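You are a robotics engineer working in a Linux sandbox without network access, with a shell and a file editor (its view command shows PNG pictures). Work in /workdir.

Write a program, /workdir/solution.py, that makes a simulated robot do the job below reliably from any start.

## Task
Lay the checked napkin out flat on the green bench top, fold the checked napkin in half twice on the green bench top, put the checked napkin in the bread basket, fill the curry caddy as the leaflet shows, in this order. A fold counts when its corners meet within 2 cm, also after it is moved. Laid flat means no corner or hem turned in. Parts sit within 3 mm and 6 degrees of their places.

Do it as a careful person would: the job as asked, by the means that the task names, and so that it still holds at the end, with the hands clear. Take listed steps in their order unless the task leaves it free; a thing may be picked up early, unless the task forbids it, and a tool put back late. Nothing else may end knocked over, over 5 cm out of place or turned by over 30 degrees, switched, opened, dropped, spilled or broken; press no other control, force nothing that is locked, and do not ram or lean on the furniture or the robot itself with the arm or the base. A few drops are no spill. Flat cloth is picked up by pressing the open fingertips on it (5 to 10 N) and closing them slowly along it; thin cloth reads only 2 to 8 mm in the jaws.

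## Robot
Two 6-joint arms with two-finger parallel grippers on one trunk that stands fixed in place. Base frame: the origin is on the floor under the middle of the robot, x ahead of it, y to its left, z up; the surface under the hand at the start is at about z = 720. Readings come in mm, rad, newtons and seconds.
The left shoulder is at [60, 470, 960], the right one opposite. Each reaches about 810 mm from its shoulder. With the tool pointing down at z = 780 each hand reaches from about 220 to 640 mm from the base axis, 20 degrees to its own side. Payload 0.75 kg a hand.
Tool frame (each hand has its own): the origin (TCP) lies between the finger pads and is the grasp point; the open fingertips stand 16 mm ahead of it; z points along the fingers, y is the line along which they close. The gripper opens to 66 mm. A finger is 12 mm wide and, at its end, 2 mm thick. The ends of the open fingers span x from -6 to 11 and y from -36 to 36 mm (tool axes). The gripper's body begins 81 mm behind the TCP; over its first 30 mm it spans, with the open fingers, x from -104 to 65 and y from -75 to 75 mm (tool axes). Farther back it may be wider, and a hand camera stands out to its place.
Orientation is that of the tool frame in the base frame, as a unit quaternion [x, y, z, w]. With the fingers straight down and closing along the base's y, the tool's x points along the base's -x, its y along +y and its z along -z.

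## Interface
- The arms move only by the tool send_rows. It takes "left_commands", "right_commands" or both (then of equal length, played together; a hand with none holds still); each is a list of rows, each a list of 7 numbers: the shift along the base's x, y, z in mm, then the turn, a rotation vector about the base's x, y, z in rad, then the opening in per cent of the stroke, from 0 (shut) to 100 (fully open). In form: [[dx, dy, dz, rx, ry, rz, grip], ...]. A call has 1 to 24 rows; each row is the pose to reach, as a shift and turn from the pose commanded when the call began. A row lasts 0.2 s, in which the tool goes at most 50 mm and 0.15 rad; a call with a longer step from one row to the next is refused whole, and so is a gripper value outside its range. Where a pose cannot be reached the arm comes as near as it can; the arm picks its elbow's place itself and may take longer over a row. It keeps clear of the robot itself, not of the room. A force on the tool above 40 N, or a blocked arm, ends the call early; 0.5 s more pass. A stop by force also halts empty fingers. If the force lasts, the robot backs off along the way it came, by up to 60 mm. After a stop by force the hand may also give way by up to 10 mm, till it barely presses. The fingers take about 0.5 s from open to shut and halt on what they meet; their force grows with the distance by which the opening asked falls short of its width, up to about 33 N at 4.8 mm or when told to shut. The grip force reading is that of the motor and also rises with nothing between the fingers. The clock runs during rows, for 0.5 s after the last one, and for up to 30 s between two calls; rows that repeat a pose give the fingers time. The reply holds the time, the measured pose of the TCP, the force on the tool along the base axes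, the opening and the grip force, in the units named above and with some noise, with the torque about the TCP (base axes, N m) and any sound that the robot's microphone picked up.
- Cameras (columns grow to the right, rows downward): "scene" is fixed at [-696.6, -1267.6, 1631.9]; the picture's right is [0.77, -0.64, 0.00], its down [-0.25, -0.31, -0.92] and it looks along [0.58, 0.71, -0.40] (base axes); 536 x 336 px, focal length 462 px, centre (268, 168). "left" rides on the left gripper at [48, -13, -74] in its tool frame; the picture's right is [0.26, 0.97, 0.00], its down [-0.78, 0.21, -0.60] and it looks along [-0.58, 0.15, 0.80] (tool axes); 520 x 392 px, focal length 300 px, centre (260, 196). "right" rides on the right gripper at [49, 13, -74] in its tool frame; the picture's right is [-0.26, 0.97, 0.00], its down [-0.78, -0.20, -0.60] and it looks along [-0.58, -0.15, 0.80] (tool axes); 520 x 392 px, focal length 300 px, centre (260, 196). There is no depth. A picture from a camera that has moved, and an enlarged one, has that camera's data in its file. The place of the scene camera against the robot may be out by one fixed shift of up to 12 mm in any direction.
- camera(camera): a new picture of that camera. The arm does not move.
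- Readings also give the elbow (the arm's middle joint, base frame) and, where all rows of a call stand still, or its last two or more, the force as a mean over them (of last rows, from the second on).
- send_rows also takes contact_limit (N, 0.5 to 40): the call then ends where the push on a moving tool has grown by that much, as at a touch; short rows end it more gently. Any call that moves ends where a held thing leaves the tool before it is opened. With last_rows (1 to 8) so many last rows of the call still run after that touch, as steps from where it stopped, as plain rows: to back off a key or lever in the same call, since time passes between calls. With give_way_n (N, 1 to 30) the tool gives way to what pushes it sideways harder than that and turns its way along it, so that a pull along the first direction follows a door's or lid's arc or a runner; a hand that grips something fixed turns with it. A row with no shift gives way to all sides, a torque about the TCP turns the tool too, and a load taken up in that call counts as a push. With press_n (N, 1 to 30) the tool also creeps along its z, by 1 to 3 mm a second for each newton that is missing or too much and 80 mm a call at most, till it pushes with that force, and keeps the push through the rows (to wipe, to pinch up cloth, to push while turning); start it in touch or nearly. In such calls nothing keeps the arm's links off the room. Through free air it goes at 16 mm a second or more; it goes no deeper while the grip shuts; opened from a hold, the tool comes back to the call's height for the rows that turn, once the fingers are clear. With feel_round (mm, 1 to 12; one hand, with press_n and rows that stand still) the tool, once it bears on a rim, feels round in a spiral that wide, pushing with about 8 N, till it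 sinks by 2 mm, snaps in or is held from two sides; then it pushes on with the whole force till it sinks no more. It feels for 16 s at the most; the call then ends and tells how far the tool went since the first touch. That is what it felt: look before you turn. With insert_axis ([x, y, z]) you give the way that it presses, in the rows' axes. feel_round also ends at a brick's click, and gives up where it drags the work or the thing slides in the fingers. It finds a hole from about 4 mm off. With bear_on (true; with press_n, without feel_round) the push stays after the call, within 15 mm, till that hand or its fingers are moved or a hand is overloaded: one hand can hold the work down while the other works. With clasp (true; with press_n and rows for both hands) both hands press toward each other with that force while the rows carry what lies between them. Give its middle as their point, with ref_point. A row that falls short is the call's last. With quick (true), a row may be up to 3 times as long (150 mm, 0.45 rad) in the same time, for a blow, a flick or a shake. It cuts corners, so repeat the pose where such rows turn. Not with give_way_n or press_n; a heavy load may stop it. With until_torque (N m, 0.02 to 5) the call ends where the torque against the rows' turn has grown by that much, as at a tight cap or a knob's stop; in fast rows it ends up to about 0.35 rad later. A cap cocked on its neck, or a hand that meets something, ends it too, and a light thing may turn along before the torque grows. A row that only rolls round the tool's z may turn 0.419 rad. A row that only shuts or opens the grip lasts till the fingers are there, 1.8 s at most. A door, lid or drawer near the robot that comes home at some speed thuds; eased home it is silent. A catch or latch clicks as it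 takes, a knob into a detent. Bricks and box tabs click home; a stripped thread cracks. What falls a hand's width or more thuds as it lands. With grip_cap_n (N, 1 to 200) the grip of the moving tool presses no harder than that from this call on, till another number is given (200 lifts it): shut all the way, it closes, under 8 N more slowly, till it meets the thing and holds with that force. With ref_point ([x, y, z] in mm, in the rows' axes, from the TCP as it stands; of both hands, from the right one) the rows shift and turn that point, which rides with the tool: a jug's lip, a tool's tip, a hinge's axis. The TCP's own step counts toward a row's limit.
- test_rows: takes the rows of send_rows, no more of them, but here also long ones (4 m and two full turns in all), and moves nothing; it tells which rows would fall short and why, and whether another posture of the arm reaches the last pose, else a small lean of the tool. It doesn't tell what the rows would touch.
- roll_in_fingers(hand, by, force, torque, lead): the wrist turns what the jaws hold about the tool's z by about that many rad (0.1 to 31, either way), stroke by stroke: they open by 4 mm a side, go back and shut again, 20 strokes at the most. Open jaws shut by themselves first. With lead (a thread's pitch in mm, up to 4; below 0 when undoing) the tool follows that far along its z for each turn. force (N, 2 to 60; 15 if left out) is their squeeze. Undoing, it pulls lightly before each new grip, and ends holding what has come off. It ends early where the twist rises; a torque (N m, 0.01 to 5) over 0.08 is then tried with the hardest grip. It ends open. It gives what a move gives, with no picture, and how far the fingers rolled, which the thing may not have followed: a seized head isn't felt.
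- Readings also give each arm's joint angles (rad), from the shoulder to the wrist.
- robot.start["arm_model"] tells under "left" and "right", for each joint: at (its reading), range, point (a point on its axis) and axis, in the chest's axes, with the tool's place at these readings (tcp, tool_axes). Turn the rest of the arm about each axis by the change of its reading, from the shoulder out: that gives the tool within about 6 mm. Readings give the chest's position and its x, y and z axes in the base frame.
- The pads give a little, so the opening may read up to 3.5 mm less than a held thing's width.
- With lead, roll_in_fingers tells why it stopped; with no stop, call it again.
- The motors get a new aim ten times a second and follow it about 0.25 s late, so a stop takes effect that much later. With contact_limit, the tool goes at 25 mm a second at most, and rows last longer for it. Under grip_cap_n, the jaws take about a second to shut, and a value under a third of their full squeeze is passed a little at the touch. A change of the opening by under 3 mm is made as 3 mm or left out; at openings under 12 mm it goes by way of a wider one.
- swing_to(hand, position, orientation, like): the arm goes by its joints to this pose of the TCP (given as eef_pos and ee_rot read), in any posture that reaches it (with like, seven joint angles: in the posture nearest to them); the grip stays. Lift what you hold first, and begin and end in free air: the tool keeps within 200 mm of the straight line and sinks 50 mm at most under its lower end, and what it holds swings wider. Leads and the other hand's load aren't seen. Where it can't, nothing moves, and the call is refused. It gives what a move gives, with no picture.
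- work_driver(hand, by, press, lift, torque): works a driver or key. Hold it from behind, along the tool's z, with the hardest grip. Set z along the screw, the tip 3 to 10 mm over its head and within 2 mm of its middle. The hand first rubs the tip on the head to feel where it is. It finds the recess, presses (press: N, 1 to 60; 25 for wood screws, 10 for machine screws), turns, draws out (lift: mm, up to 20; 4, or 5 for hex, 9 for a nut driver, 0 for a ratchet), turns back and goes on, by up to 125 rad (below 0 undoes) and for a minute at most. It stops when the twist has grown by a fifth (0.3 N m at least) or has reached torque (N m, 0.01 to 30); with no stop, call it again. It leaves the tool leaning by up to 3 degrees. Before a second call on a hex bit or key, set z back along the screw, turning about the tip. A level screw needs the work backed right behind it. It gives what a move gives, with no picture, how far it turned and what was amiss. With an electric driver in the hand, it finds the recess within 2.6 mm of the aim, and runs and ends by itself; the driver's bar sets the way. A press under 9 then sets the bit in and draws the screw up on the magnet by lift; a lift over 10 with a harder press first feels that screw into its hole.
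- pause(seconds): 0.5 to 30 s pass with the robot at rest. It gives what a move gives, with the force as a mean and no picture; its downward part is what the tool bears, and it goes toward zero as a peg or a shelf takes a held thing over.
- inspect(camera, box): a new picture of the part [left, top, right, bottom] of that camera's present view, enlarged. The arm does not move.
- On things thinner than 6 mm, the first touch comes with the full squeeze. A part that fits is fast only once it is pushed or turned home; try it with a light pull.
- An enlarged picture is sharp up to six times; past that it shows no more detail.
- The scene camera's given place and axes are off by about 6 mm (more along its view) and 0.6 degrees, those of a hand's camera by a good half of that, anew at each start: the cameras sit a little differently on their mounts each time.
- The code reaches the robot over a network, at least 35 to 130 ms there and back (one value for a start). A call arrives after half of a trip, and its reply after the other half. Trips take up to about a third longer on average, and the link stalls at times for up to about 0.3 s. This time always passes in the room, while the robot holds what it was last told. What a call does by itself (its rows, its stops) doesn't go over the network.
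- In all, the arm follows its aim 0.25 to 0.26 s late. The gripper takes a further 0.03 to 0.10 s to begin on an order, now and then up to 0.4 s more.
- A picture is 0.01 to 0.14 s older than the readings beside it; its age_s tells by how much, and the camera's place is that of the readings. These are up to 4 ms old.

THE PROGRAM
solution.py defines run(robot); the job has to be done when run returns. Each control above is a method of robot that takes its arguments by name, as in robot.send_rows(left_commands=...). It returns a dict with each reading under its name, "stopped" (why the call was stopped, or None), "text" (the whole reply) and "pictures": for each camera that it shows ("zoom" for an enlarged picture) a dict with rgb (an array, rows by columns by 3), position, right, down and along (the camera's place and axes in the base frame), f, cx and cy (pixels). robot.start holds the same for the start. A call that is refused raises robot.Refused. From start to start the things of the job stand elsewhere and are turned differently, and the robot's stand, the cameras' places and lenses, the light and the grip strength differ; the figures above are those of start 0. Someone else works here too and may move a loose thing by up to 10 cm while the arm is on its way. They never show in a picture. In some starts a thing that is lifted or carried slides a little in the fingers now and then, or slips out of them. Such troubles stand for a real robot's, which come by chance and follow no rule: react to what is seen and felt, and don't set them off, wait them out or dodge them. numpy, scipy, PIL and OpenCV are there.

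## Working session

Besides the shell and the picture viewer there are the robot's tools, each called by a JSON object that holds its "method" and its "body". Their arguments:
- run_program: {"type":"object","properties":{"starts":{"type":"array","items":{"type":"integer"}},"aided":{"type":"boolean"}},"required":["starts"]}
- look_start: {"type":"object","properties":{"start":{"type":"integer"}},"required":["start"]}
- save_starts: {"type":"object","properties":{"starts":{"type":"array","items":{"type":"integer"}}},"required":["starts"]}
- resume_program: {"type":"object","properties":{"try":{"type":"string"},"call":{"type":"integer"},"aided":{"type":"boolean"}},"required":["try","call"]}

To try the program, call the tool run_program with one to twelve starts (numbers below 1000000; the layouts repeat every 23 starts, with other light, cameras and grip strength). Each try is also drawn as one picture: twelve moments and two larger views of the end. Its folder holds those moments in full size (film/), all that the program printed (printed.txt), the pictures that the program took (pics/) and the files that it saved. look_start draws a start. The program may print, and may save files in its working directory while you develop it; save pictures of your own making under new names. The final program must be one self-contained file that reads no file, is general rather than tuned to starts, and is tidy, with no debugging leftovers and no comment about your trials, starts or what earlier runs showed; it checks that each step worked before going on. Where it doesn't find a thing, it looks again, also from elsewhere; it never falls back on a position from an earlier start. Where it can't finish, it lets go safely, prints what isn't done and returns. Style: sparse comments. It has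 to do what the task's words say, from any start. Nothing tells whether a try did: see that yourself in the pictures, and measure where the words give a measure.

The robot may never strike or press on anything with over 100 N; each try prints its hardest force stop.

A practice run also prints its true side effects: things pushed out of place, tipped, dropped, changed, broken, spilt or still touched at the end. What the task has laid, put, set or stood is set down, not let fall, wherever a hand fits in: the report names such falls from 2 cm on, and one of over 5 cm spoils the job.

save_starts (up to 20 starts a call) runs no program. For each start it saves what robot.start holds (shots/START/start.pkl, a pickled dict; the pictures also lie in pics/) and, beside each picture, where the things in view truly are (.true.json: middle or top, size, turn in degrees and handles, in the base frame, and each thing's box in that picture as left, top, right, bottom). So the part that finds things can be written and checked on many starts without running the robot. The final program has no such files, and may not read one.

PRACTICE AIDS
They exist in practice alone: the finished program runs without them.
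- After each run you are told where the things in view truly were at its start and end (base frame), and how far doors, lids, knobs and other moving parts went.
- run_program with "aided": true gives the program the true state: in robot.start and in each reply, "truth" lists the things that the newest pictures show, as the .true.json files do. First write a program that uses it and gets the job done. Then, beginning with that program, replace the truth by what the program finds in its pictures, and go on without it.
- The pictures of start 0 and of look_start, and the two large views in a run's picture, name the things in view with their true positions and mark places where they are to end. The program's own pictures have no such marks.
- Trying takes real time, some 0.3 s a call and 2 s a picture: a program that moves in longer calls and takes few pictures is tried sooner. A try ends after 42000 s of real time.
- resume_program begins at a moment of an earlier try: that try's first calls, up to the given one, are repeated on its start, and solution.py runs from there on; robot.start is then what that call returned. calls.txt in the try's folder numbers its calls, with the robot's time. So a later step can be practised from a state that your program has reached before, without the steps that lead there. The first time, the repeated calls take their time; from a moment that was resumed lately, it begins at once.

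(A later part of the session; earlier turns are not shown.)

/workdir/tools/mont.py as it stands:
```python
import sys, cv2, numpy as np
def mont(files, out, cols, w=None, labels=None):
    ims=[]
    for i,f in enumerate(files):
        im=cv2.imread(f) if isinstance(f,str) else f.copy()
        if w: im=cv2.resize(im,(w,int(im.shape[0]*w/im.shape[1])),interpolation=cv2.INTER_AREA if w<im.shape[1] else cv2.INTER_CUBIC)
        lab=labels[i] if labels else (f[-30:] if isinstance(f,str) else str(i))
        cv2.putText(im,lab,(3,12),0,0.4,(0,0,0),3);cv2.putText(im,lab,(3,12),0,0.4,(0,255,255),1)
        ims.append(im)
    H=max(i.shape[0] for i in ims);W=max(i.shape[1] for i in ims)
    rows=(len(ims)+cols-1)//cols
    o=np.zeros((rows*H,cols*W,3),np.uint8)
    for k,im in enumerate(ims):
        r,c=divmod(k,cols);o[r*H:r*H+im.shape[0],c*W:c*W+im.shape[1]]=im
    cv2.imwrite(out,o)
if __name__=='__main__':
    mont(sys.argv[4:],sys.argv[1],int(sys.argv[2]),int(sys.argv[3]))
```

View /workdir/view/a.png

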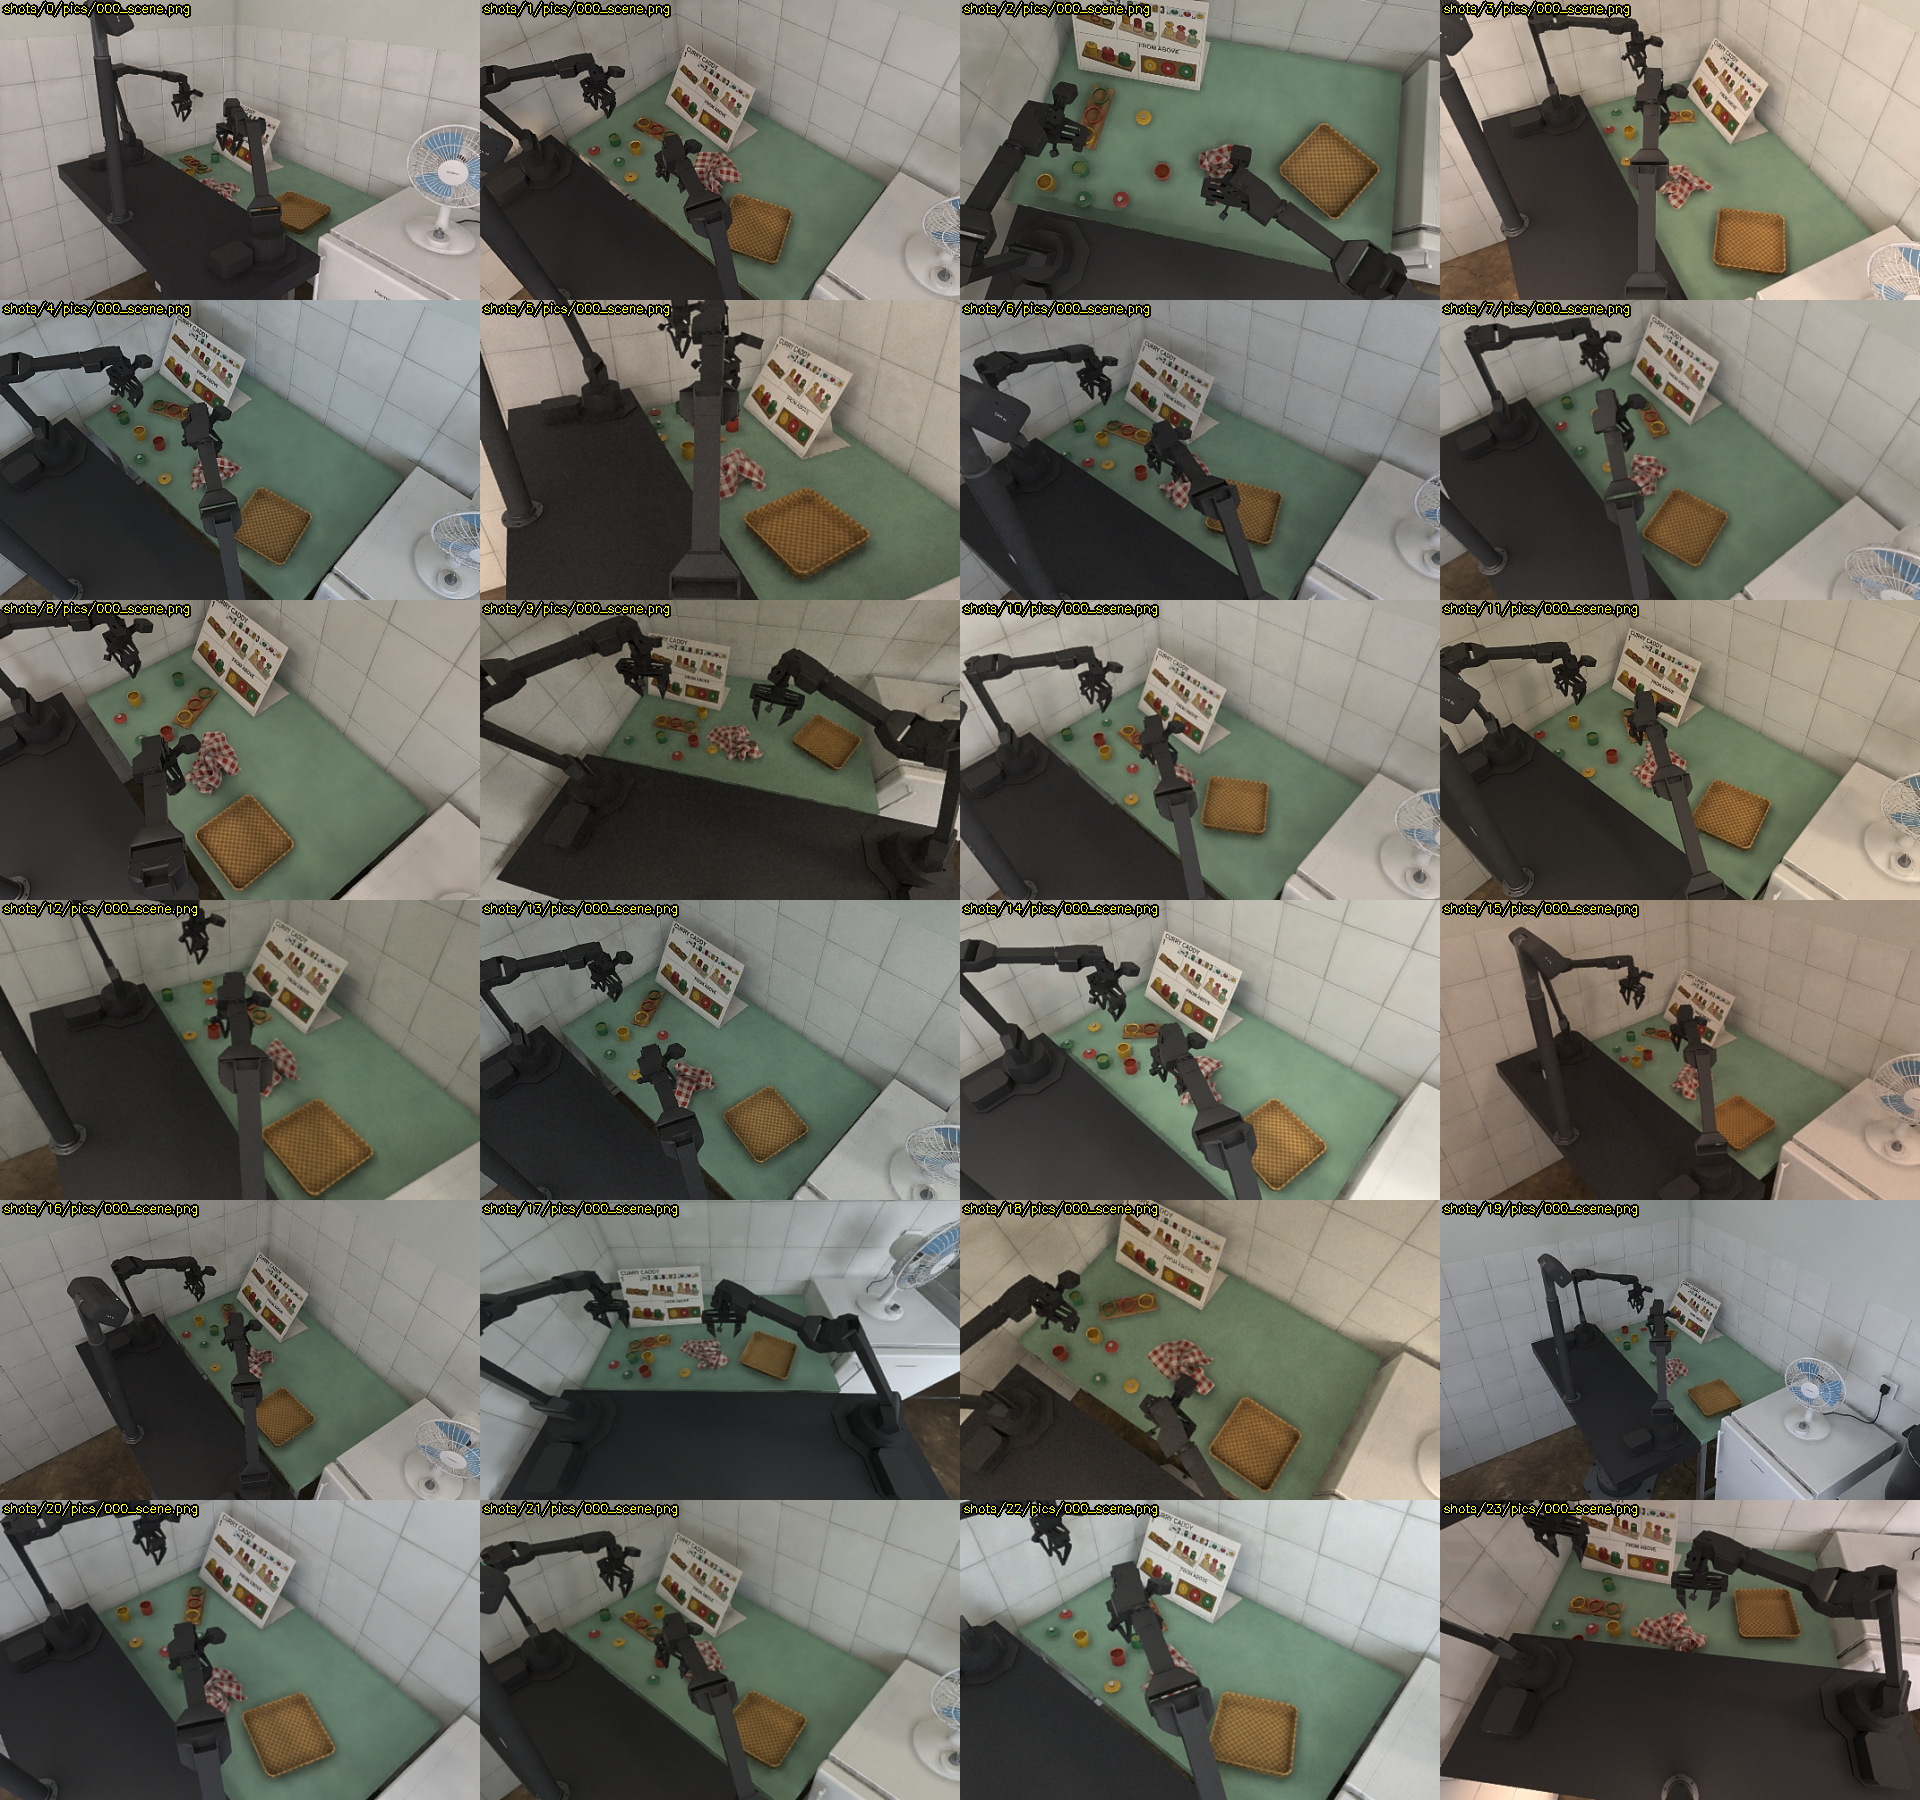

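View /workdir/view/b.png

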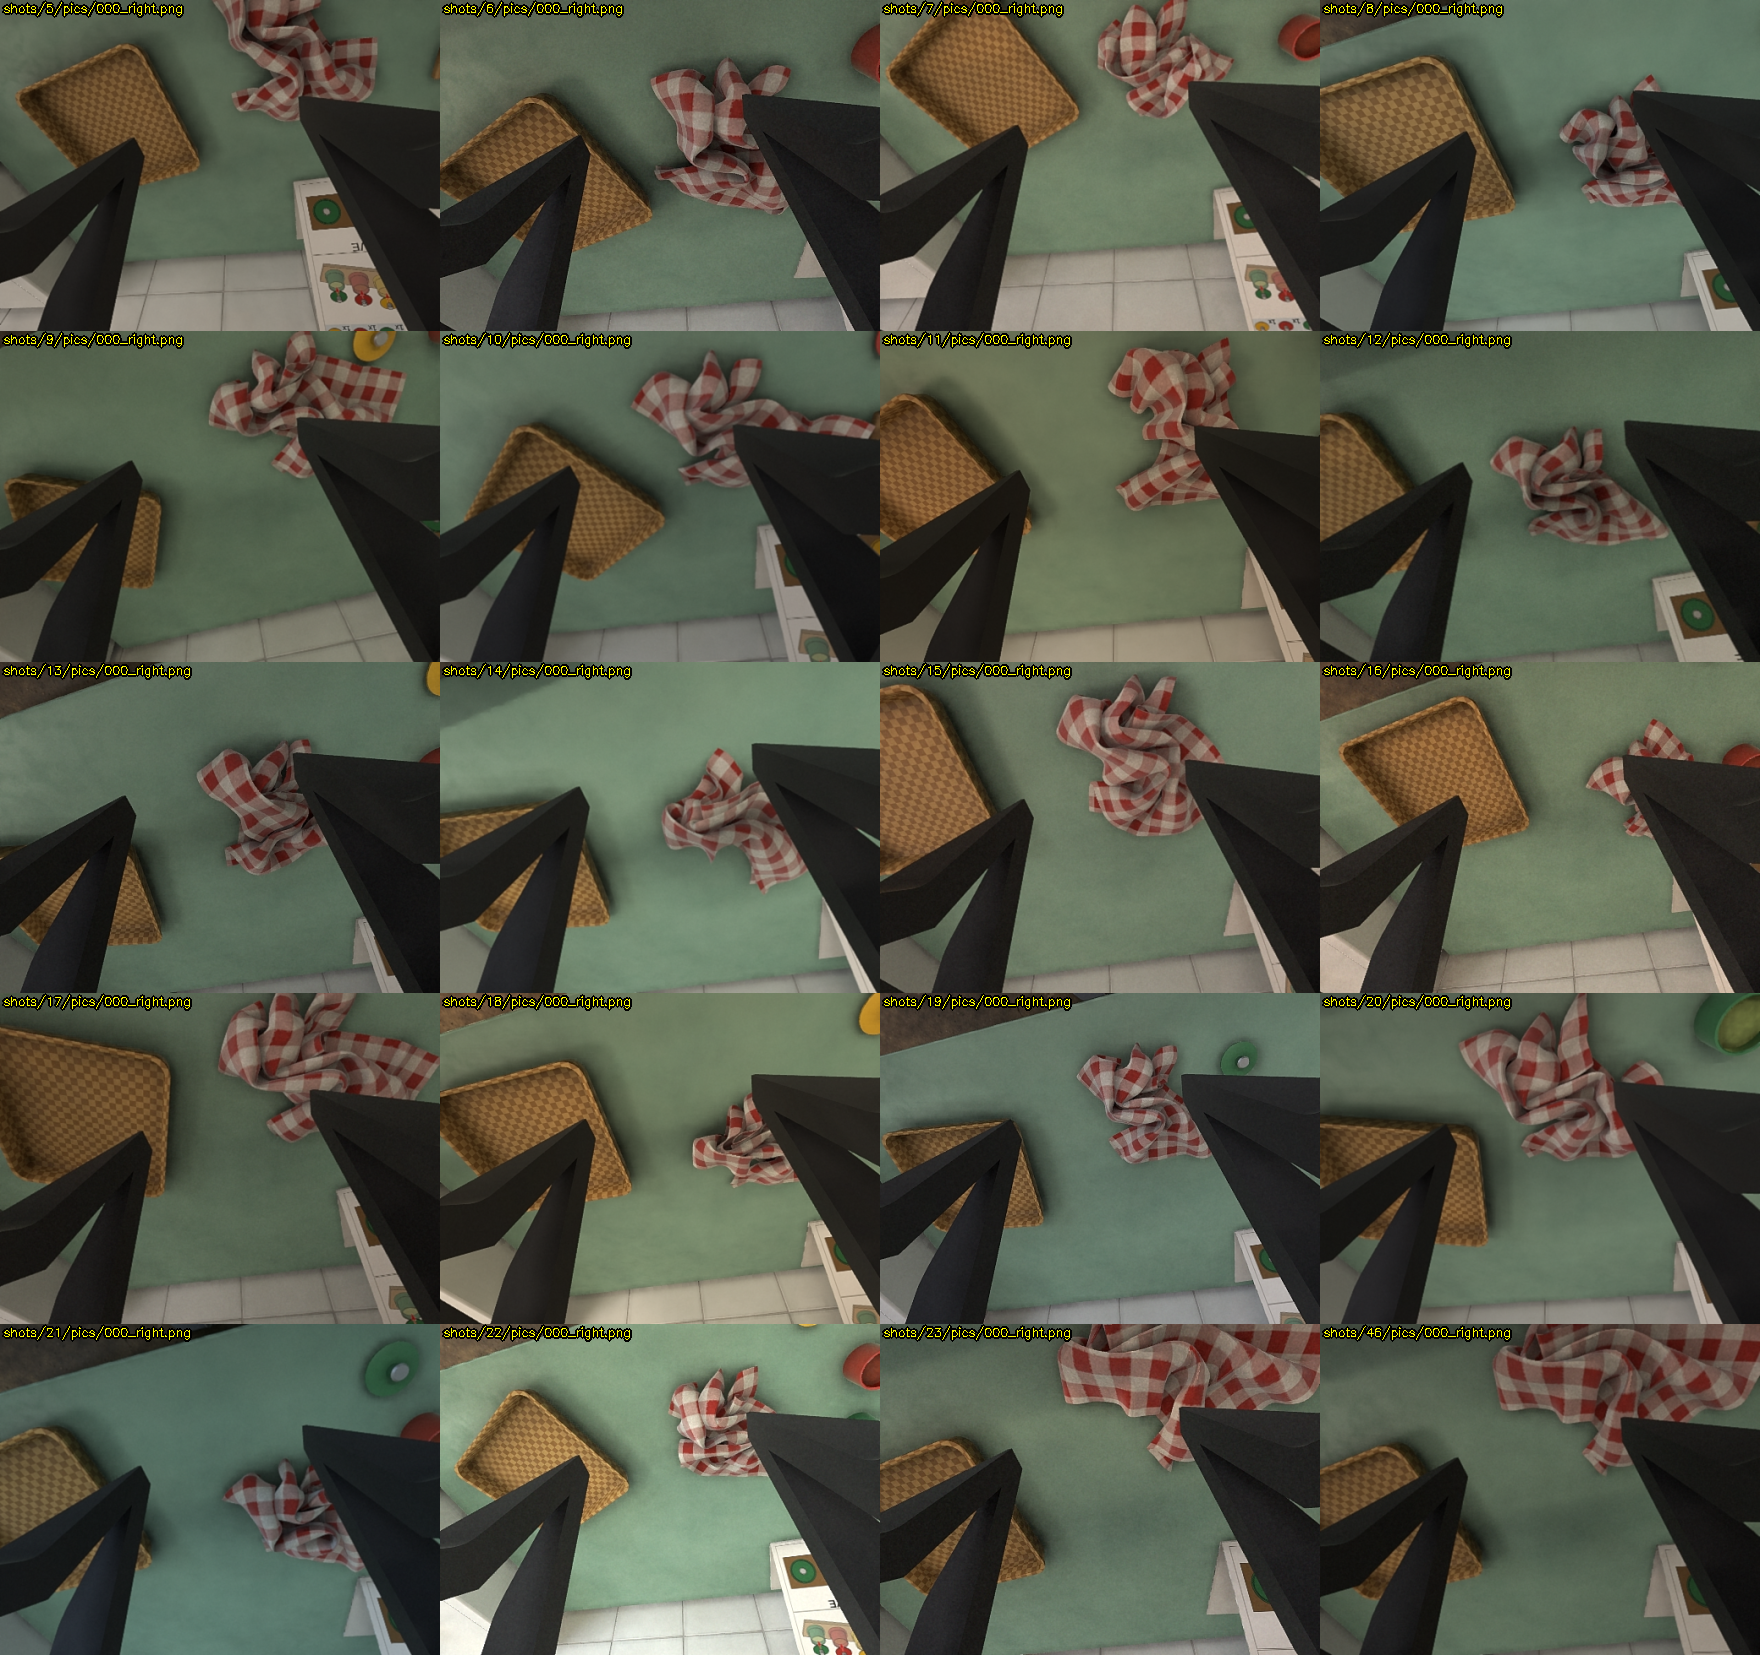

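```bash
cd /workdir; cat > solution.py <<'E'
import numpy as np, time, json
from scipy.spatial.transform import Rotation as Rot
def run(robot):
    print([m for m in dir(robot) if not m.startswith('_')])
    t=time.time()
    r=robot.inspect(camera='scene',box=[110,0,290,110]); print(r['text'],list(r.keys()), {k:(v['rgb'].shape,v['f'],v['cx'],v['cy']) for k,v in r['pictures'].items()}, time.time()-t)
    r=robot.send_rows(left_commands=[[0,0,20*(i+1),0,-0.14*(i+1),0,100] for i in range(5)]+[[0,0,100,0,-0.7,0,100]]*2, right_commands=[[10*(i+1),0,10*(i+1),0,0.1*(i+1),0,100] for i in range(5)]+[[50,0,50,0,0.5,0,100]]*2)
    print(r['text'],list(r.keys()),list(r['pictures'].keys()),time.time()-t)
    r=robot.camera(camera='left'); print(r['text'],time.time()-t)
    r=robot.inspect(camera='left',box=[60,60,400,392]); print(r['text'],{k:(v['rgb'].shape,v['f'],v['cx'],v['cy']) for k,v in r['pictures'].items()},time.time()-t)
    r=robot.test_rows(right_commands=[[400,0,-200,0,0,0,100]]); print(r, time.time()-t)
    r=robot.send_rows(right_commands=[[30*(i+1),0,0,0,0,0,0] for i in range(12)])
    print(r['text'],time.time()-t)
    r=robot.pause(seconds=5); print(r['text'],time.time()-t)
    r=robot.send_rows(right_commands=[[0,0,0,0,0,0,0] for i in range(2)])
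    print(r['text'],time.time()-t)
    print(json.dumps(r.get('truth')))
    r=robot.camera(camera='right'); print(r['text'],time.time()-t)
    print(json.dumps(r.get('truth')))
E
```

```text
(no output)
```

{"method": "run_program", "body": {"starts": [2], "aided": true}}

```text
start 2: the program ran to its end; ended at 9 s after 9 calls; force stops 0; side effects: none; picture: runs/003_start2/film.png
truly, at the start (base frame, mm): checked napkin middle [413.0, 53.0, 741.0], its own corners [[310.0, 75.0, 721.0], [386.0, 5.0, 720.0], [525.0, 5.0, 721.0], [408.0, 103.0, 734.0]], 21% lying open; green bench top top [540.0, 113.0, 720.0], turned -90.0 degrees; roti basket top [484.0, -252.0, 724.0], turned -122.0 degrees; curry caddy middle [513.0, 512.0, 732.0], turned -1.0 degrees; yellow dhal pot middle [266.0, 585.0, 741.0], turned 102.0 degrees; yellow pot lid middle [543.0, 352.0, 732.0], turned -40.0 degrees; red curry pot middle [372.0, 245.0, 741.0], turned -47.0 degrees; red pot lid middle [266.0, 352.0, 732.0], turned 79.0 degrees; green chutney pot middle [330.0, 497.0, 741.0], turned 140.0 degrees; green pot lid middle [243.0, 464.0, 732.0], turned -87.0 degrees; bread basket middle [484.0, -252.0, 737.0], turned -122.0 degrees
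truly, at the end (base frame, mm): checked napkin middle [413.0, 53.0, 741.0], its own corners [[310.0, 75.0, 721.0], [386.0, 5.0, 720.0], [525.0, 5.0, 721.0], [408.0, 103.0, 734.0]], 21% lying open; green bench top top [540.0, 113.0, 720.0], turned -90.0 degrees; roti basket top [484.0, -252.0, 724.0], turned -122.0 degrees; curry caddy middle [513.0, 512.0, 732.0], turned -1.0 degrees; yellow dhal pot middle [266.0, 585.0, 741.0], turned 102.0 degrees; yellow pot lid middle [543.0, 352.0, 732.0], turned -40.0 degrees; red curry pot middle [372.0, 245.0, 741.0], turned -47.0 degrees; red pot lid middle [266.0, 352.0, 732.0], turned 79.0 degrees; green chutney pot middle [330.0, 497.0, 741.0], turned 140.0 degrees; green pot lid middle [243.0, 464.0, 732.0], turned -87.0 degrees; bread basket middle [484.0, -252.0, 737.0], turned -122.0 degrees
tre": [543.0, 352.0, 732.0], "size": [50.0, 50.0, 24.0], "yaw": -40.0, "tilt": 0, "foot_top_z": [720.0, 744.0]}, {"name": "red curry pot", "centre": [372.0, 245.0, 741.0], "size": [48.0, 48.0, 42.0], "yaw": -47.0, "tilt": 0, "foot_top_z": [720.0, 762.0]}, {"name": "red pot lid", "centre": [266.0, 352.0, 732.0], "size": [50.0, 50.0, 24.0], "yaw": 79.0, "tilt": 0, "foot_top_z": [720.0, 744.0]}, {"name": "green chutney pot", "centre": [330.0, 497.0, 741.0], "size": [48.0, 48.0, 42.0], "yaw": 140.0, "tilt": 0, "foot_top_z": [720.0, 762.0]}, {"name": "green pot lid", "centre": [243.0, 464.0, 732.0], "size": [50.0, 50.0, 24.0], "yaw": -87.0, "tilt": 0, "foot_top_z": [720.0, 744.0]}, {"name": "bread basket", "centre": [484.0, -252.0, 737.0], "size": [225.0, 225.0, 35.0], "yaw": -122.0, "tilt": 0, "foot_top_z": [720.0, 755.0]}]
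taken 39.29251742362976
[{"name": "checked napkin", "centre": [413.0, 53.0, 741.0], "corners": [[525.0, 5.0, 721.0], [463.0, 148.0, 724.0], [310.0, 75.0, 721.0], [380.0, -37.0, 729.0]], "top_z": 787.0, "own_corners": [[310.0, 75.0, 721.0], [386.0, 5.0, 720.0], [525.0, 5.0, 721.0], [408.0, 103.0, 734.0]], "lies_open": 0.21}, {"name": "green bench top", "top": [540.0, 113.0, 720.0], "size": [1140.0, 680.0], "yaw": -90.0}, {"name": "roti basket", "top": [484.0, -252.0, 724.0], "size": [209.0, 209.0], "yaw": -122.0}, {"name": "curry caddy", "centre": [513.0, 512.0, 732.0], "size": [220.0, 76.0, 24.0], "yaw": -1.0, "tilt": 0, "foot_top_z": [720.0, 744.0]}, {"name": "yellow dhal pot", "centre": [266.0, 585.0, 741.0], "size": [48.0, 48.0, 42.0], "yaw": 102.0, "tilt": 0, "foot_top_z": [720.0, 762.0]}, {"name": "yellow pot lid", "centre": [543.0, 352.0, 732.0], "size": [50.0, 50.0, 24.0], "yaw": -40.0, "tilt": 0, "foot_top_z": [720.0, 744.0]}, {"name": "red curry pot", "centre": [372.0, 245.0, 741.0], "size": [48.0, 48.0, 42.0], "yaw": -47.0, "tilt": 0, "foot_top_z": [720.0, 762.0]}, {"name": "red pot lid", "centre": [266.0, 352.0, 732.0], "size": [50.0, 50.0, 24.0], "yaw": 79.0, "tilt": 0, "foot_top_z": [720.0, 744.0]}, {"name": "green chutney pot", "centre": [330.0, 497.0, 741.0], "size": [48.0, 48.0, 42.0], "yaw": 140.0, "tilt": 0, "foot_top_z": [720.0, 762.0]}, {"name": "green pot lid", "centre": [243.0, 464.0, 732.0], "size": [50.0, 50.0, 24.0], "yaw": -87.0, "tilt": 0, "foot_top_z": [720.0, 744.0]}, {"name": "bread basket", "centre": [484.0, -252.0, 737.0], "size": [225.0, 225.0, 35.0], "yaw": -122.0, "tilt": 0, "foot_top_z": [720.0, 755.0]}]
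```

```bash
cd /workdir; ls -R runs/003_start2; cat runs/003_start2/calls.txt; cut -c1-600 runs/003_start2/printed.txt
```

```text
runs/003_start2:
calls.txt
film
film.png
pics
printed.txt
solution.py

runs/003_start2/film:
00_0s.png
01_0s.png
02_0s.png
03_8s.png
04_8s.png
05_8s.png
06_8s.png
07_8s.png
08_8s.png
09_9s.png
10_9s.png
11_9s.png

runs/003_start2/pics:
000_left.json
000_left.png
000_right.json
000_right.png
000_scene.json
000_scene.png
001_zoom.json
001_zoom.png
003_left.json
003_left.png
004_zoom.json
004_zoom.png
010_right.json
010_right.png
1 0.1 s inspect
2 1.0 s send_rows
3 1.1 s camera
4 1.1 s inspect
5 1.2 s test_rows
6 2.5 s send_rows
7 8.0 s pause
8 8.9 s send_rows
9 9.0 s camera
['Refused', 'start']
2.98 times; it has an f, cx and cy of its own ['stopped', 'text', '2.98 times; it has an f, cx and cy of its own', 'truth', 'pictures'] {'zoom': ((336, 536, 3), 1342.0, 470.5, 500.3)} 1.5095181465148926
time_s: 1.0
left_eef_pos: [344.1, 466.2, 1012.6]
left_ee_rot: [0.0, 0.992, 0.0, 0.126]
left_force: [3.2, -0.8, 0.6]
left_moment: [0.02, 0.01, -0.01]
left_opening: 66.0
left_grasp_force: 0.1
left_joint angles: [0.016, -0.396, 0.0, 2.147, -0.003, 1.14, 0.016]
left_elbow: [-1.0, 471.2, 1260.1]
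right_eef_pos: [303.5, 31.4, 949.8]
right_ee_rot: [-0.002, 0.996, -0.007, -0.089]
right_force: [-1.3, -1.9, 0.3]
right_moment: [0.01, -0.01, 0.03]
right_opening: 66.0
right_grasp_force: 0.1
right_joint angles: [1.066, 1.042, 0.0, 0.236, 0.161, 1.96, 1.114]
right_elbow: [200.1, -217.0, 1060.0]
right hand out of reach, approached as far as the arm can: row 2 (row 2: the arm is stretched; short by 4.0 mm and 0.017 rad)
left joints allow a turn about the tool's z of: [2.967, -2.967]
right joints allow a turn about the tool's z of: [1.92, -4.189]
chest position: [0.0, -0.1, 960.0]
chest axes: [[1.0, 0.0, 0.0], [0.0, 1.0, 0.0], [0.0, 0.0, 1.0]] ['stopped', 'text', 'time_s', 'left_eef_pos', 'left_ee_rot', 'left_force', 'left_moment', 'left_opening', 'left_grasp_force', 'left_joint angles', 'left_elbow', 'right_eef_pos', 'right_ee_rot', 'right_force', 'right_moment', 'right_opening', 'right_grasp_force', 'right_joint angles', 'right_elbow', 'right hand out of reach, approached as far as the arm can', "left joints allow a turn about the tool's z of", "right joints allow a turn about the tool's z of", 'chest position', 'chest axes', 'truth', 'pictures'] [] 5.763218402862549
taken 6.681219577789307
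1.18 times; it has an f, cx and cy of its own {'zoom': ((392, 520, 3), 354.5, 295.4, 160.6)} 7.413452625274658
{'stopped': None, 'text': 'right hand would fall short: row 1 (row 1: the arm is stretched; short by 443.0 mm and 0.0 rad; no clear posture reaches the last pose from here)', 'right hand would fall short': 'row 1 (row 1: the arm is stretched; short by 443.0 mm and 0.0 rad; no clear posture reaches the last pose from here)', 'truth': [{'name': 'checked napkin', 'centre': [413.0, 53.0, 741.0], 'corners': [[525.0, 5.0, 721.0], [463.0, 148.0, 724.0], [310.0, 75.0, 721.0], [380.0, -37.0, 729.0]], 'top_z': 787.0, 'own_corners': [[310.0, 75.0, 721.0], [386.0, 5.0, 720.0], [525.0, 5.0, 721.0], [408.0,
time_s: 2.5
left_eef_pos: [343.9, 466.1, 1012.6]
left_ee_rot: [0.0, 0.992, 0.0, 0.128]
left_force: [3.1, 0.8, 1.4]
left_moment: [0.03, 0.05, 0.0]
left_opening: 66.0
left_grasp_force: 0.0
left_joint angles: [0.016, -0.398, 0.0, 2.149, -0.003, 1.136, 0.016]
left_elbow: [-1.7, 470.9, 1259.9]
right_eef_pos: [302.8, 31.1, 947.5]
right_ee_rot: [-0.004, 0.996, -0.01, -0.092]
right_force: [-1.2, -0.3, 0.9]
right_moment: [-0.07, 0.01, -0.03]
right_opening: 0.0
right_grasp_force: 19.0
right_joint angles: [1.066, 1.059, 0.0, 0.211, 0.164, 1.974, 1.114]
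right_elbow: [201.0, -216.0, 1055.0]
right hand out of reach, approached as far as the arm can: row 1 (row 1: the arm is stretched; short by 27.0 mm and 0.0 rad)
right joints allow a turn about the tool's z of: [1.92, -4.189]
chest position: [0.0, -0.1, 960.0]
chest axes: [[1.0, 0.0, 0.0], [0.0, 1.0, 0.0], [0.0, 0.0, 1.0]] 12.965235710144043
time_s: 8.0
left_eef_pos: [343.4, 466.2, 1012.1]
left_ee_rot: [0.0, 0.992, 0.0, 0.127]
left_force: [3.2, -0.1, 1.0]
left_mean force: [2.65, 0.0, 0.8]
left_moment: [0.03, 0.07, -0.03]
left_opening: 66.0
left_grasp_force: 0.1
left_joint angles: [0.016, -0.4, 0.0, 2.15, -0.003, 1.136, 0.016]
left_elbow: [-1.7, 470.9, 1259.9]
right_eef_pos: [303.1, 31.1, 947.1]
right_ee_rot: [-0.004, 0.996, -0.01, -0.091]
right_force: [-1.6, -0.3, 1.5]
right_mean force: [-0.33, -0.37, 0.61]
right_moment: [-0.04, 0.0, 0.02]
right_opening: 0.0
right_grasp_force: 18.8
right_joint angles: [1.065, 1.059, 0.0, 0.211, 0.164, 1.974, 1.114]
right_elbow: [201.0, -216.0, 1055.0]
chest position: [0.0, -0.1, 960.0]
chest axes: [[1.0, 0.0, 0.0], [0.0, 1.0, 0.0], [0.0, 0.0, 1.0]] 33.922266483306885
time_s: 8.9
left_eef_pos: [343.3, 466.2, 1012.1]
left_ee_rot: [0.0, 0.992, 0.0, 0.127]
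left_force: [1.3, 0.1, 0.7]
left_mean force: [2.55, -0.09, 0.6]
left_moment: [0.01, 0.04, -0.01]
left_opening: 66.0
left_grasp_force: 0.1
left_joint angles: [0.016, -0.4, 0.0, 2.152, -0.003, 1.136, 0.016]
left_elbow: [-1.7, 470.9, 1259.9]
right_eef_pos: [303.1, 31.1, 947.0]
right_ee_rot: [-0.004, 0.996, -0.01, -0.091]
right_force: [-0.3, -0.1, -0.2]
right_mean force: [-0.29, -0.39, 0.31]
right_moment: [-0.02, -0.02, -0.04]
right_opening: 0.0
right_grasp_force: 19.1
right_joint angles: [1.065, 1.059, 0.0, 0.211, 0.164, 1.974, 1.114]
right_elbow: [201.0, -216.0, 1055.0]
right joints allow a turn about the tool's z of: [1.92, -4.189]
chest position: [0.0, -0.1, 960.0]
chest axes: [[1.0, 0.0, 0.0], [0.0, 1.0, 0.0], [0.0, 0.0, 1.0]] 38.41753268241882
[{"name": "checked napkin", "centre": [413.0, 53.0, 741.0], "corners": [[525.0, 5.0, 721.0], [463.0, 148.0, 724.0], [310.0, 75.0, 721.0], [380.0, -37.0, 729.0]], "top_z": 787.0, "own_corners": [[310.0, 75.0, 721.0], [386.0, 5.0, 720.0], [525.0, 5.0, 721.0], [408.0, 103.0, 734.0]], "lies_open": 0.21}, {"name": "green bench top", "top": [540.0, 113.0, 720.0], "size": [1140.0, 680.0], "yaw": -90.0}, {"name": "roti basket", "top": [484.0, -252.0, 724.0], "size": [209.0, 209.0], "yaw": -122.0}, {"name": "curry caddy", "centre": [513.0, 512.0, 732.0], "size": [220.0, 76.0, 24.0], "yaw": -1.0, "tilt"
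taken 39.29251742362976
[{"name": "checked napkin", "centre": [413.0, 53.0, 741.0], "corners": [[525.0, 5.0, 721.0], [463.0, 148.0, 724.0], [310.0, 75.0, 721.0], [380.0, -37.0, 729.0]], "top_z": 787.0, "own_corners": [[310.0, 75.0, 721.0], [386.0, 5.0, 720.0], [525.0, 5.0, 721.0], [408.0, 103.0, 734.0]], "lies_open": 0.21}, {"name": "green bench top", "top": [540.0, 113.0, 720.0], "size": [1140.0, 680.0], "yaw": -90.0}, {"name": "roti basket", "top": [484.0, -252.0, 724.0], "size": [209.0, 209.0], "yaw": -122.0}, {"name": "curry caddy", "centre": [513.0, 512.0, 732.0], "size": [220.0, 76.0, 24.0], "yaw": -1.0, "tilt"
```

```bash
cd /workdir; python3 tools/mont.py view/a.png 2 900 runs/003_start2/pics/001_zoom.png runs/003_start2/pics/003_left.png runs/003_start2/pics/004_zoom.png runs/003_start2/pics/010_right.png
```

```text
(no output)
```

View /workdir/view/a.png

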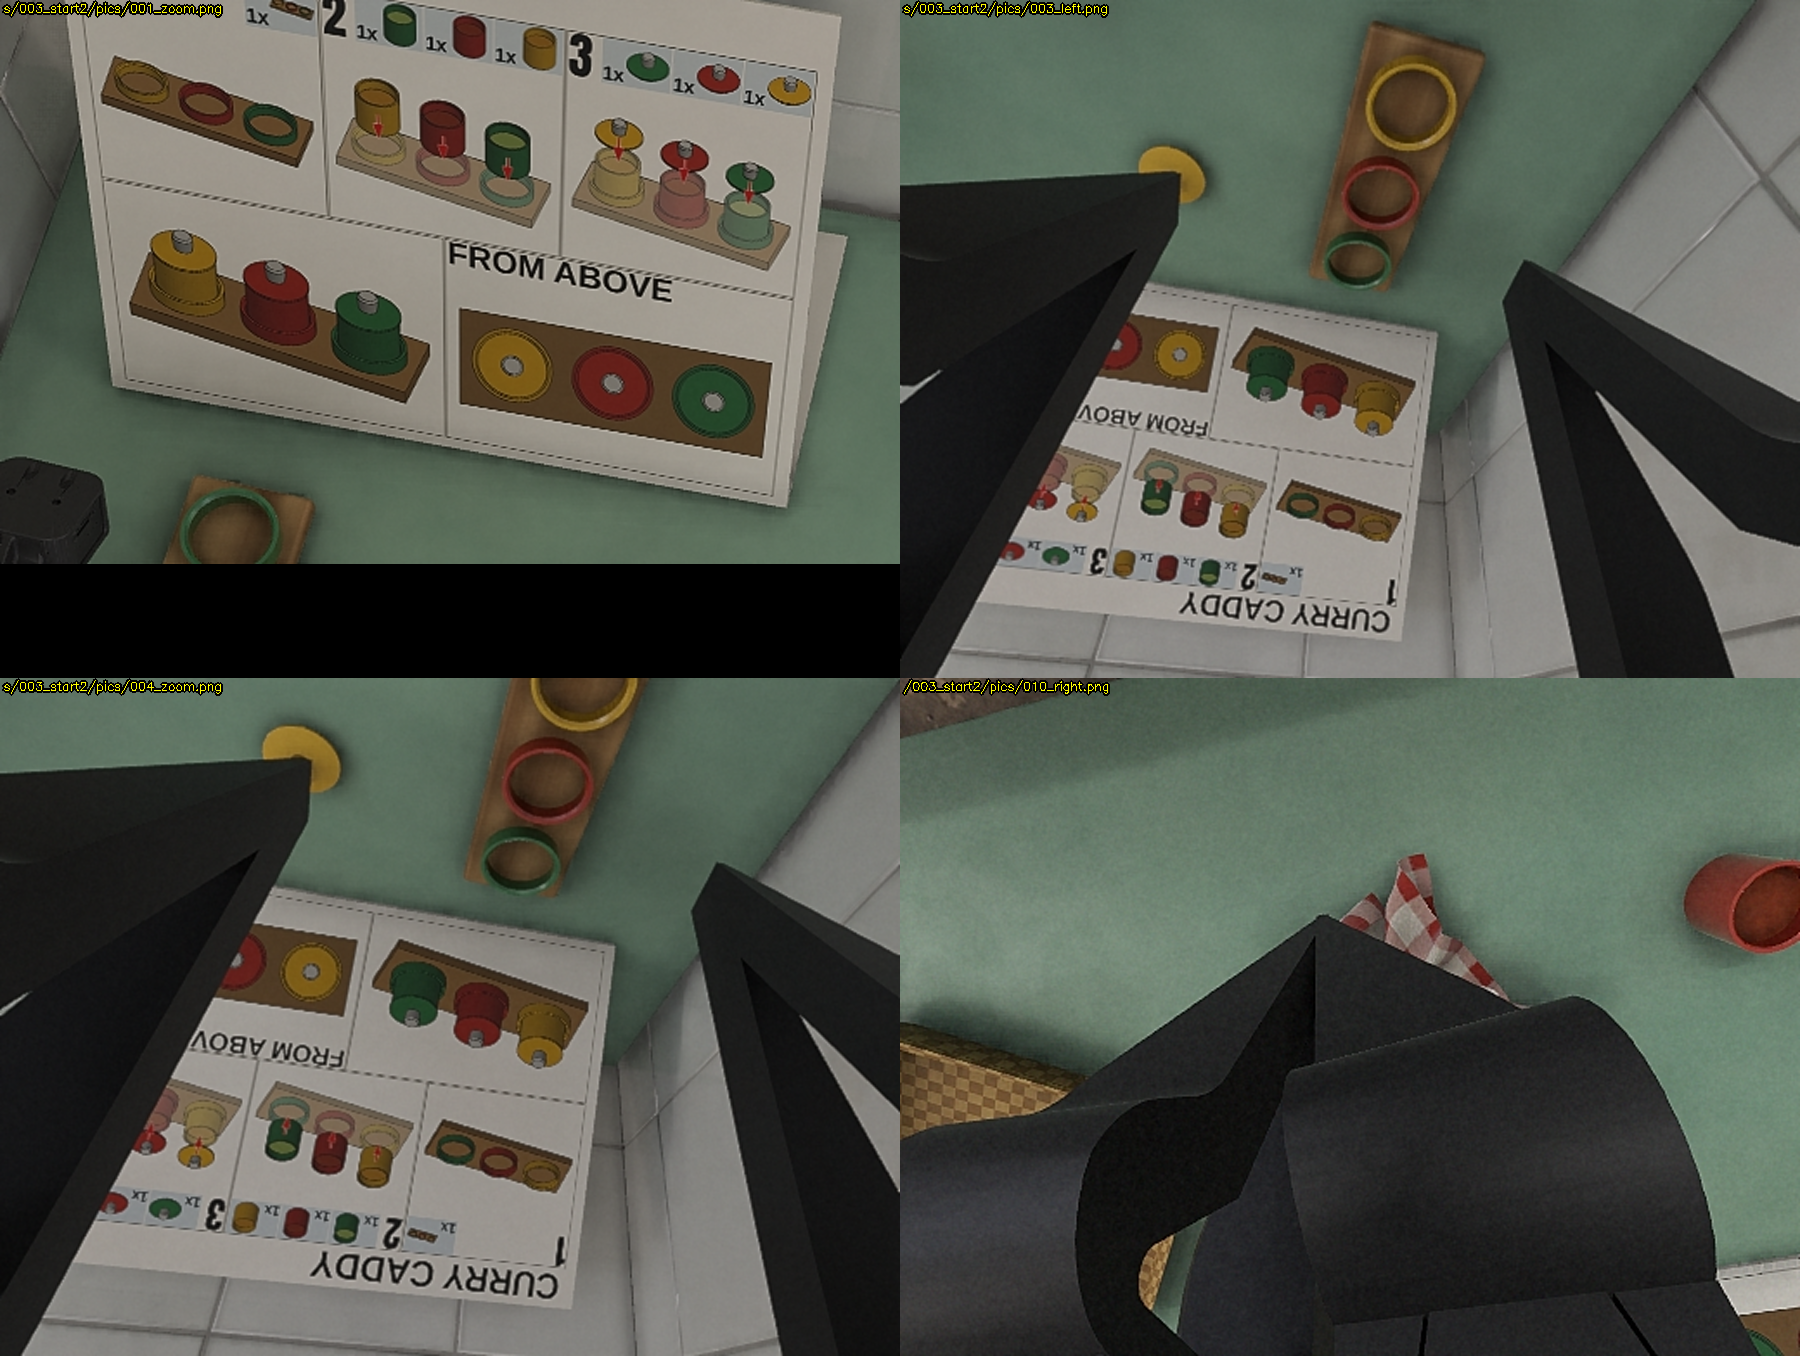

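```bash
mkdir -p /workdir/src /workdir/exp; cd /workdir; cat > src/core0.py <<'E'
import math
import numpy as np
import cv2
from scipy.spatial.transform import Rotation

HANDS = ("left", "right")
SIDE = {"left": -1.0, "right": 1.0}
LOW = np.array([-3.054, -1.815, 0.035, -3.054, -1.833, -3.054])
HIGH = np.array([3.054, 1.222, 3.107, 3.054, 2.199, 3.054])
UPPER, BEND, FORE, HAND = 305.9, 0.1963, 300.0, 200.0
UP = np.array([0.0, 0.0, 1.0])

def vec(*a):
    return np.array(a, float)
def unit(v):
    v = np.asarray(v, float)
    return v / (np.linalg.norm(v) + 1e-12)
def rot(v):
    return Rotation.from_rotvec(v).as_matrix()
def rotvec(m):
    return Rotation.from_matrix(m).as_rotvec()
def rz(a):
    c, s = math.cos(a), math.sin(a)
    return np.array([[c, -s, 0], [s, c, 0], [0, 0, 1.0]])
def ry(a):
    c, s = math.cos(a), math.sin(a)
    return np.array([[c, 0, s], [0, 1.0, 0], [-s, 0, c]])
def shoulder(h):
    return vec(60, -470 * SIDE[h], 960)
def tool(yaw, lean=0.0, toward=None):
    toward = yaw if toward is None else toward
    return rz(toward) @ ry(-lean) @ rz(yaw - toward) @ ry(math.pi)
def fk(h, q):
    s = SIDE[h]
    a = rz(s * q[0])
    f = a @ ry(q[1] + q[2])
    r = f @ rz(s * q[3]) @ ry(q[4]) @ rz(s * q[5])
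    return shoulder(h) + UPPER * (a @ ry(q[1] + BEND))[:, 2] + FORE * f[:, 2] + HAND * r[:, 2], r
def ik(h, p, r):
    s = SIDE[h]
    w = p - HAND * r[:, 2] - shoulder(h)
    d = np.linalg.norm(w)
    c = (d * d - UPPER ** 2 - FORE ** 2) / (2 * UPPER * FORE)
    if abs(c) > 1:
        return None
    e = math.acos(c)
    yaw = math.atan2(w[1], w[0])
    up = math.atan2(math.hypot(w[0], w[1]), w[2]) - math.atan2(FORE * math.sin(e), UPPER + FORE * c)
    m = (rz(yaw) @ ry(up + e)).T @ r
    return np.array([s * yaw, up - BEND, e + BEND, s * math.atan2(m[1, 2], m[0, 2]),
                     math.acos(np.clip(m[2, 2], -1, 1)), s * math.atan2(m[2, 1], -m[2, 0])])
def reachable(h, p, r, m=0.08):
    q = ik(h, p, r)
    return q is not None and (q > LOW + m).all() and (q < HIGH - m).all() and q[2] > 0.5 and q[4] > 0.25

class Rig:
    def __init__(self, robot):
        self.robot = robot
        self.take(robot.start)
        self.cmd = {h: self.pose(h) for h in HANDS}
        self.grip = {h: 100.0 if self.r[h + "_opening"] > 60 else 0.0 if self.r[h+"_grasp_force"]>5 else self.r[h + "_opening"]/.66 for h in HANDS}
        self.log = []
    def take(self, r):
        self.last = r
        if "left_eef_pos" in r:
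            self.r = r
        return r
    def pose(self, h):
        return np.array(self.r[h + "_eef_pos"], float), Rotation.from_quat(self.r[h + "_ee_rot"]).as_matrix()
    def joints(self, h):
        return np.delete(np.array(self.r[h + "_joint angles"], float), 2)
    def send(self, paths, **kw):
        """paths: hand -> list of (p, R, grip), one a row"""
        n = len(next(iter(paths.values())))
        for i in range(0, n, 24):
            args = {}
            for h, path in paths.items():
                p0, r0 = self.cmd[h]
                args[h + "_commands"] = [[*map(float, p - p0), *map(float, rotvec(r @ r0.T)), float(g)] for p, r, g in path[i:i + 24]]
            r = self.take(self.robot.send_rows(**args, **kw))
            short = "out of reach" in r["text"]
            for h, path in paths.items():
                p, R, g = path[min(i + 23, n - 1)]
                self.cmd[h] = self.pose(h) if (r["stopped"] or short) else (p, R)
                self.grip[h] = g
            extra = [l for l in r["text"].split("\n") if not l.startswith(("time_s", "left_", "right_", "chest", "left joints", "right joints"))]
            if r["stopped"] or extra:
                print("  t=%.1f" % r["time_s"], r["stopped"], extra)
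            if r["stopped"] or short:
                return False
        return True
    def rows(self, goals, step=45.0, turn=0.14, n=None):
        """goals: hand -> list of waypoints (p, R, grip); the same count for each hand"""
        out = {h: [] for h in goals}
        cur = {h: (*self.cmd[h], self.grip[h]) for h in goals}
        for k in range(len(next(iter(goals.values())))):
            nxt = {h: [c if w is None else w for c, w in zip(cur[h], g[k])] for h, g in goals.items()}
            m = n or max(1, *[math.ceil(max(np.linalg.norm(nxt[h][0] - cur[h][0]) / step, np.linalg.norm(rotvec(nxt[h][1] @ cur[h][1].T)) / turn)) for h in goals])
            for h in goals:
                (p0, r0, g0), (p1, r1, g1) = cur[h], nxt[h]
                v = rotvec(r1 @ r0.T)
                out[h] += [(p0 + (p1 - p0) * t, rot(v * t) @ r0, g0 + (g1 - g0) * t) for t in np.arange(1, m + 1) / m]
            cur = nxt
        return out
    def move(self, goals, step=45.0, turn=0.14, n=None, hold=0, **kw):
        paths = self.rows(goals, step, turn, n)
        return self.send({h: p + [p[-1]] * hold for h, p in paths.items()}, **kw)
    def go(self, h, p=None, r=None, g=None, **kw):
        return self.move({h: [(p, r, g)]}, **kw)
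    def look(self, cam, box=None):
        r = self.robot.camera(camera=cam) if box is None else self.robot.inspect(camera=cam, box=[int(b) for b in box])
        pic = dict(next(iter(r["pictures"].values())))
        pic["cam"] = cam
        pic["truth"] = r.get("truth")
        pic["read"] = {k: v for k, v in self.r.items() if k not in ("pictures", "truth", "text")}
        self.log.append(pic)
        return pic
    def show(self, h, tag=""):
        p, r = self.pose(h)
        print(tag, "t=%.1f" % self.r["time_s"], h, "pos", p, "err", np.round(p - self.cmd[h][0], 1), np.round(np.degrees(rotvec(r @ self.cmd[h][1].T)), 1),
              "F", self.r[h + "_force"], self.r.get(h + "_mean force", ""), "open", self.r[h + "_opening"], self.r[h + "_grasp_force"])
    def dump(self, name="log.pkl"):
        import pickle
        pickle.dump(self.log, open(name, "wb"))
E
cat > exp/e1.py <<'E'
def run(robot):
    import os, time
    print(os.getcwd(), os.path.exists('/workdir/src/core0.py'))
    g = Rig(robot)
    t0=time.time()
    L = [((330,400,1000),0,-.3),((300,300,900),-.5,0),((400,500,900),0.2,-.2),((250,480,880),0,0),((420,300,950),0.9,-.3),((450,400,1000),1.5,-.2),((350,450,950),-1.2,-.1),((300,450,1100),0,-.35),((420,420,860),0,-.4),((250,350,950),0,0.1)]
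    R = [((300,-100,1000),0.6,0),((300,-50,900),0.9,0),((380,-100,900),1.2,0),((250,-20,950),0.4,0),((300,-200,1100),0.5,-.1),((420,-150,950),1.6,0),((350,-250,950),0.5,-.1),((300,-80,850),0.6,-.1),((250,-100,1000),0.3,-.2),((250,-50,950),0.0,0)]
    for (pl,yl,tl),(pr,yr,tr) in zip(L,R):
        gl=(vec(*pl),tool(yl,tl),100); gr=(vec(*pr),tool(yr,tr),100)
        print(reachable('left',*gl[:2]),reachable('right',*gr[:2]))
        g.move({'left':[gl],'right':[gr]},hold=1)
        for h in HANDS:
            g.show(h); g.look(h)
            p,r=fk(h,g.joints(h)); print('   fk',np.round(p-g.pose(h)[0],1),np.round(rotvec(r@g.pose(h)[1].T),3), np.round(ik(h,*g.pose(h))-g.joints(h),3))
    g.look('right',[130,0,390,196])
    g.look('right',[260,0,520,196])
    g.dump()
    print('real',time.time()-t0, t0)
E
cat src/core0.py exp/e1.py > solution.py
```

```text
(no output)
```

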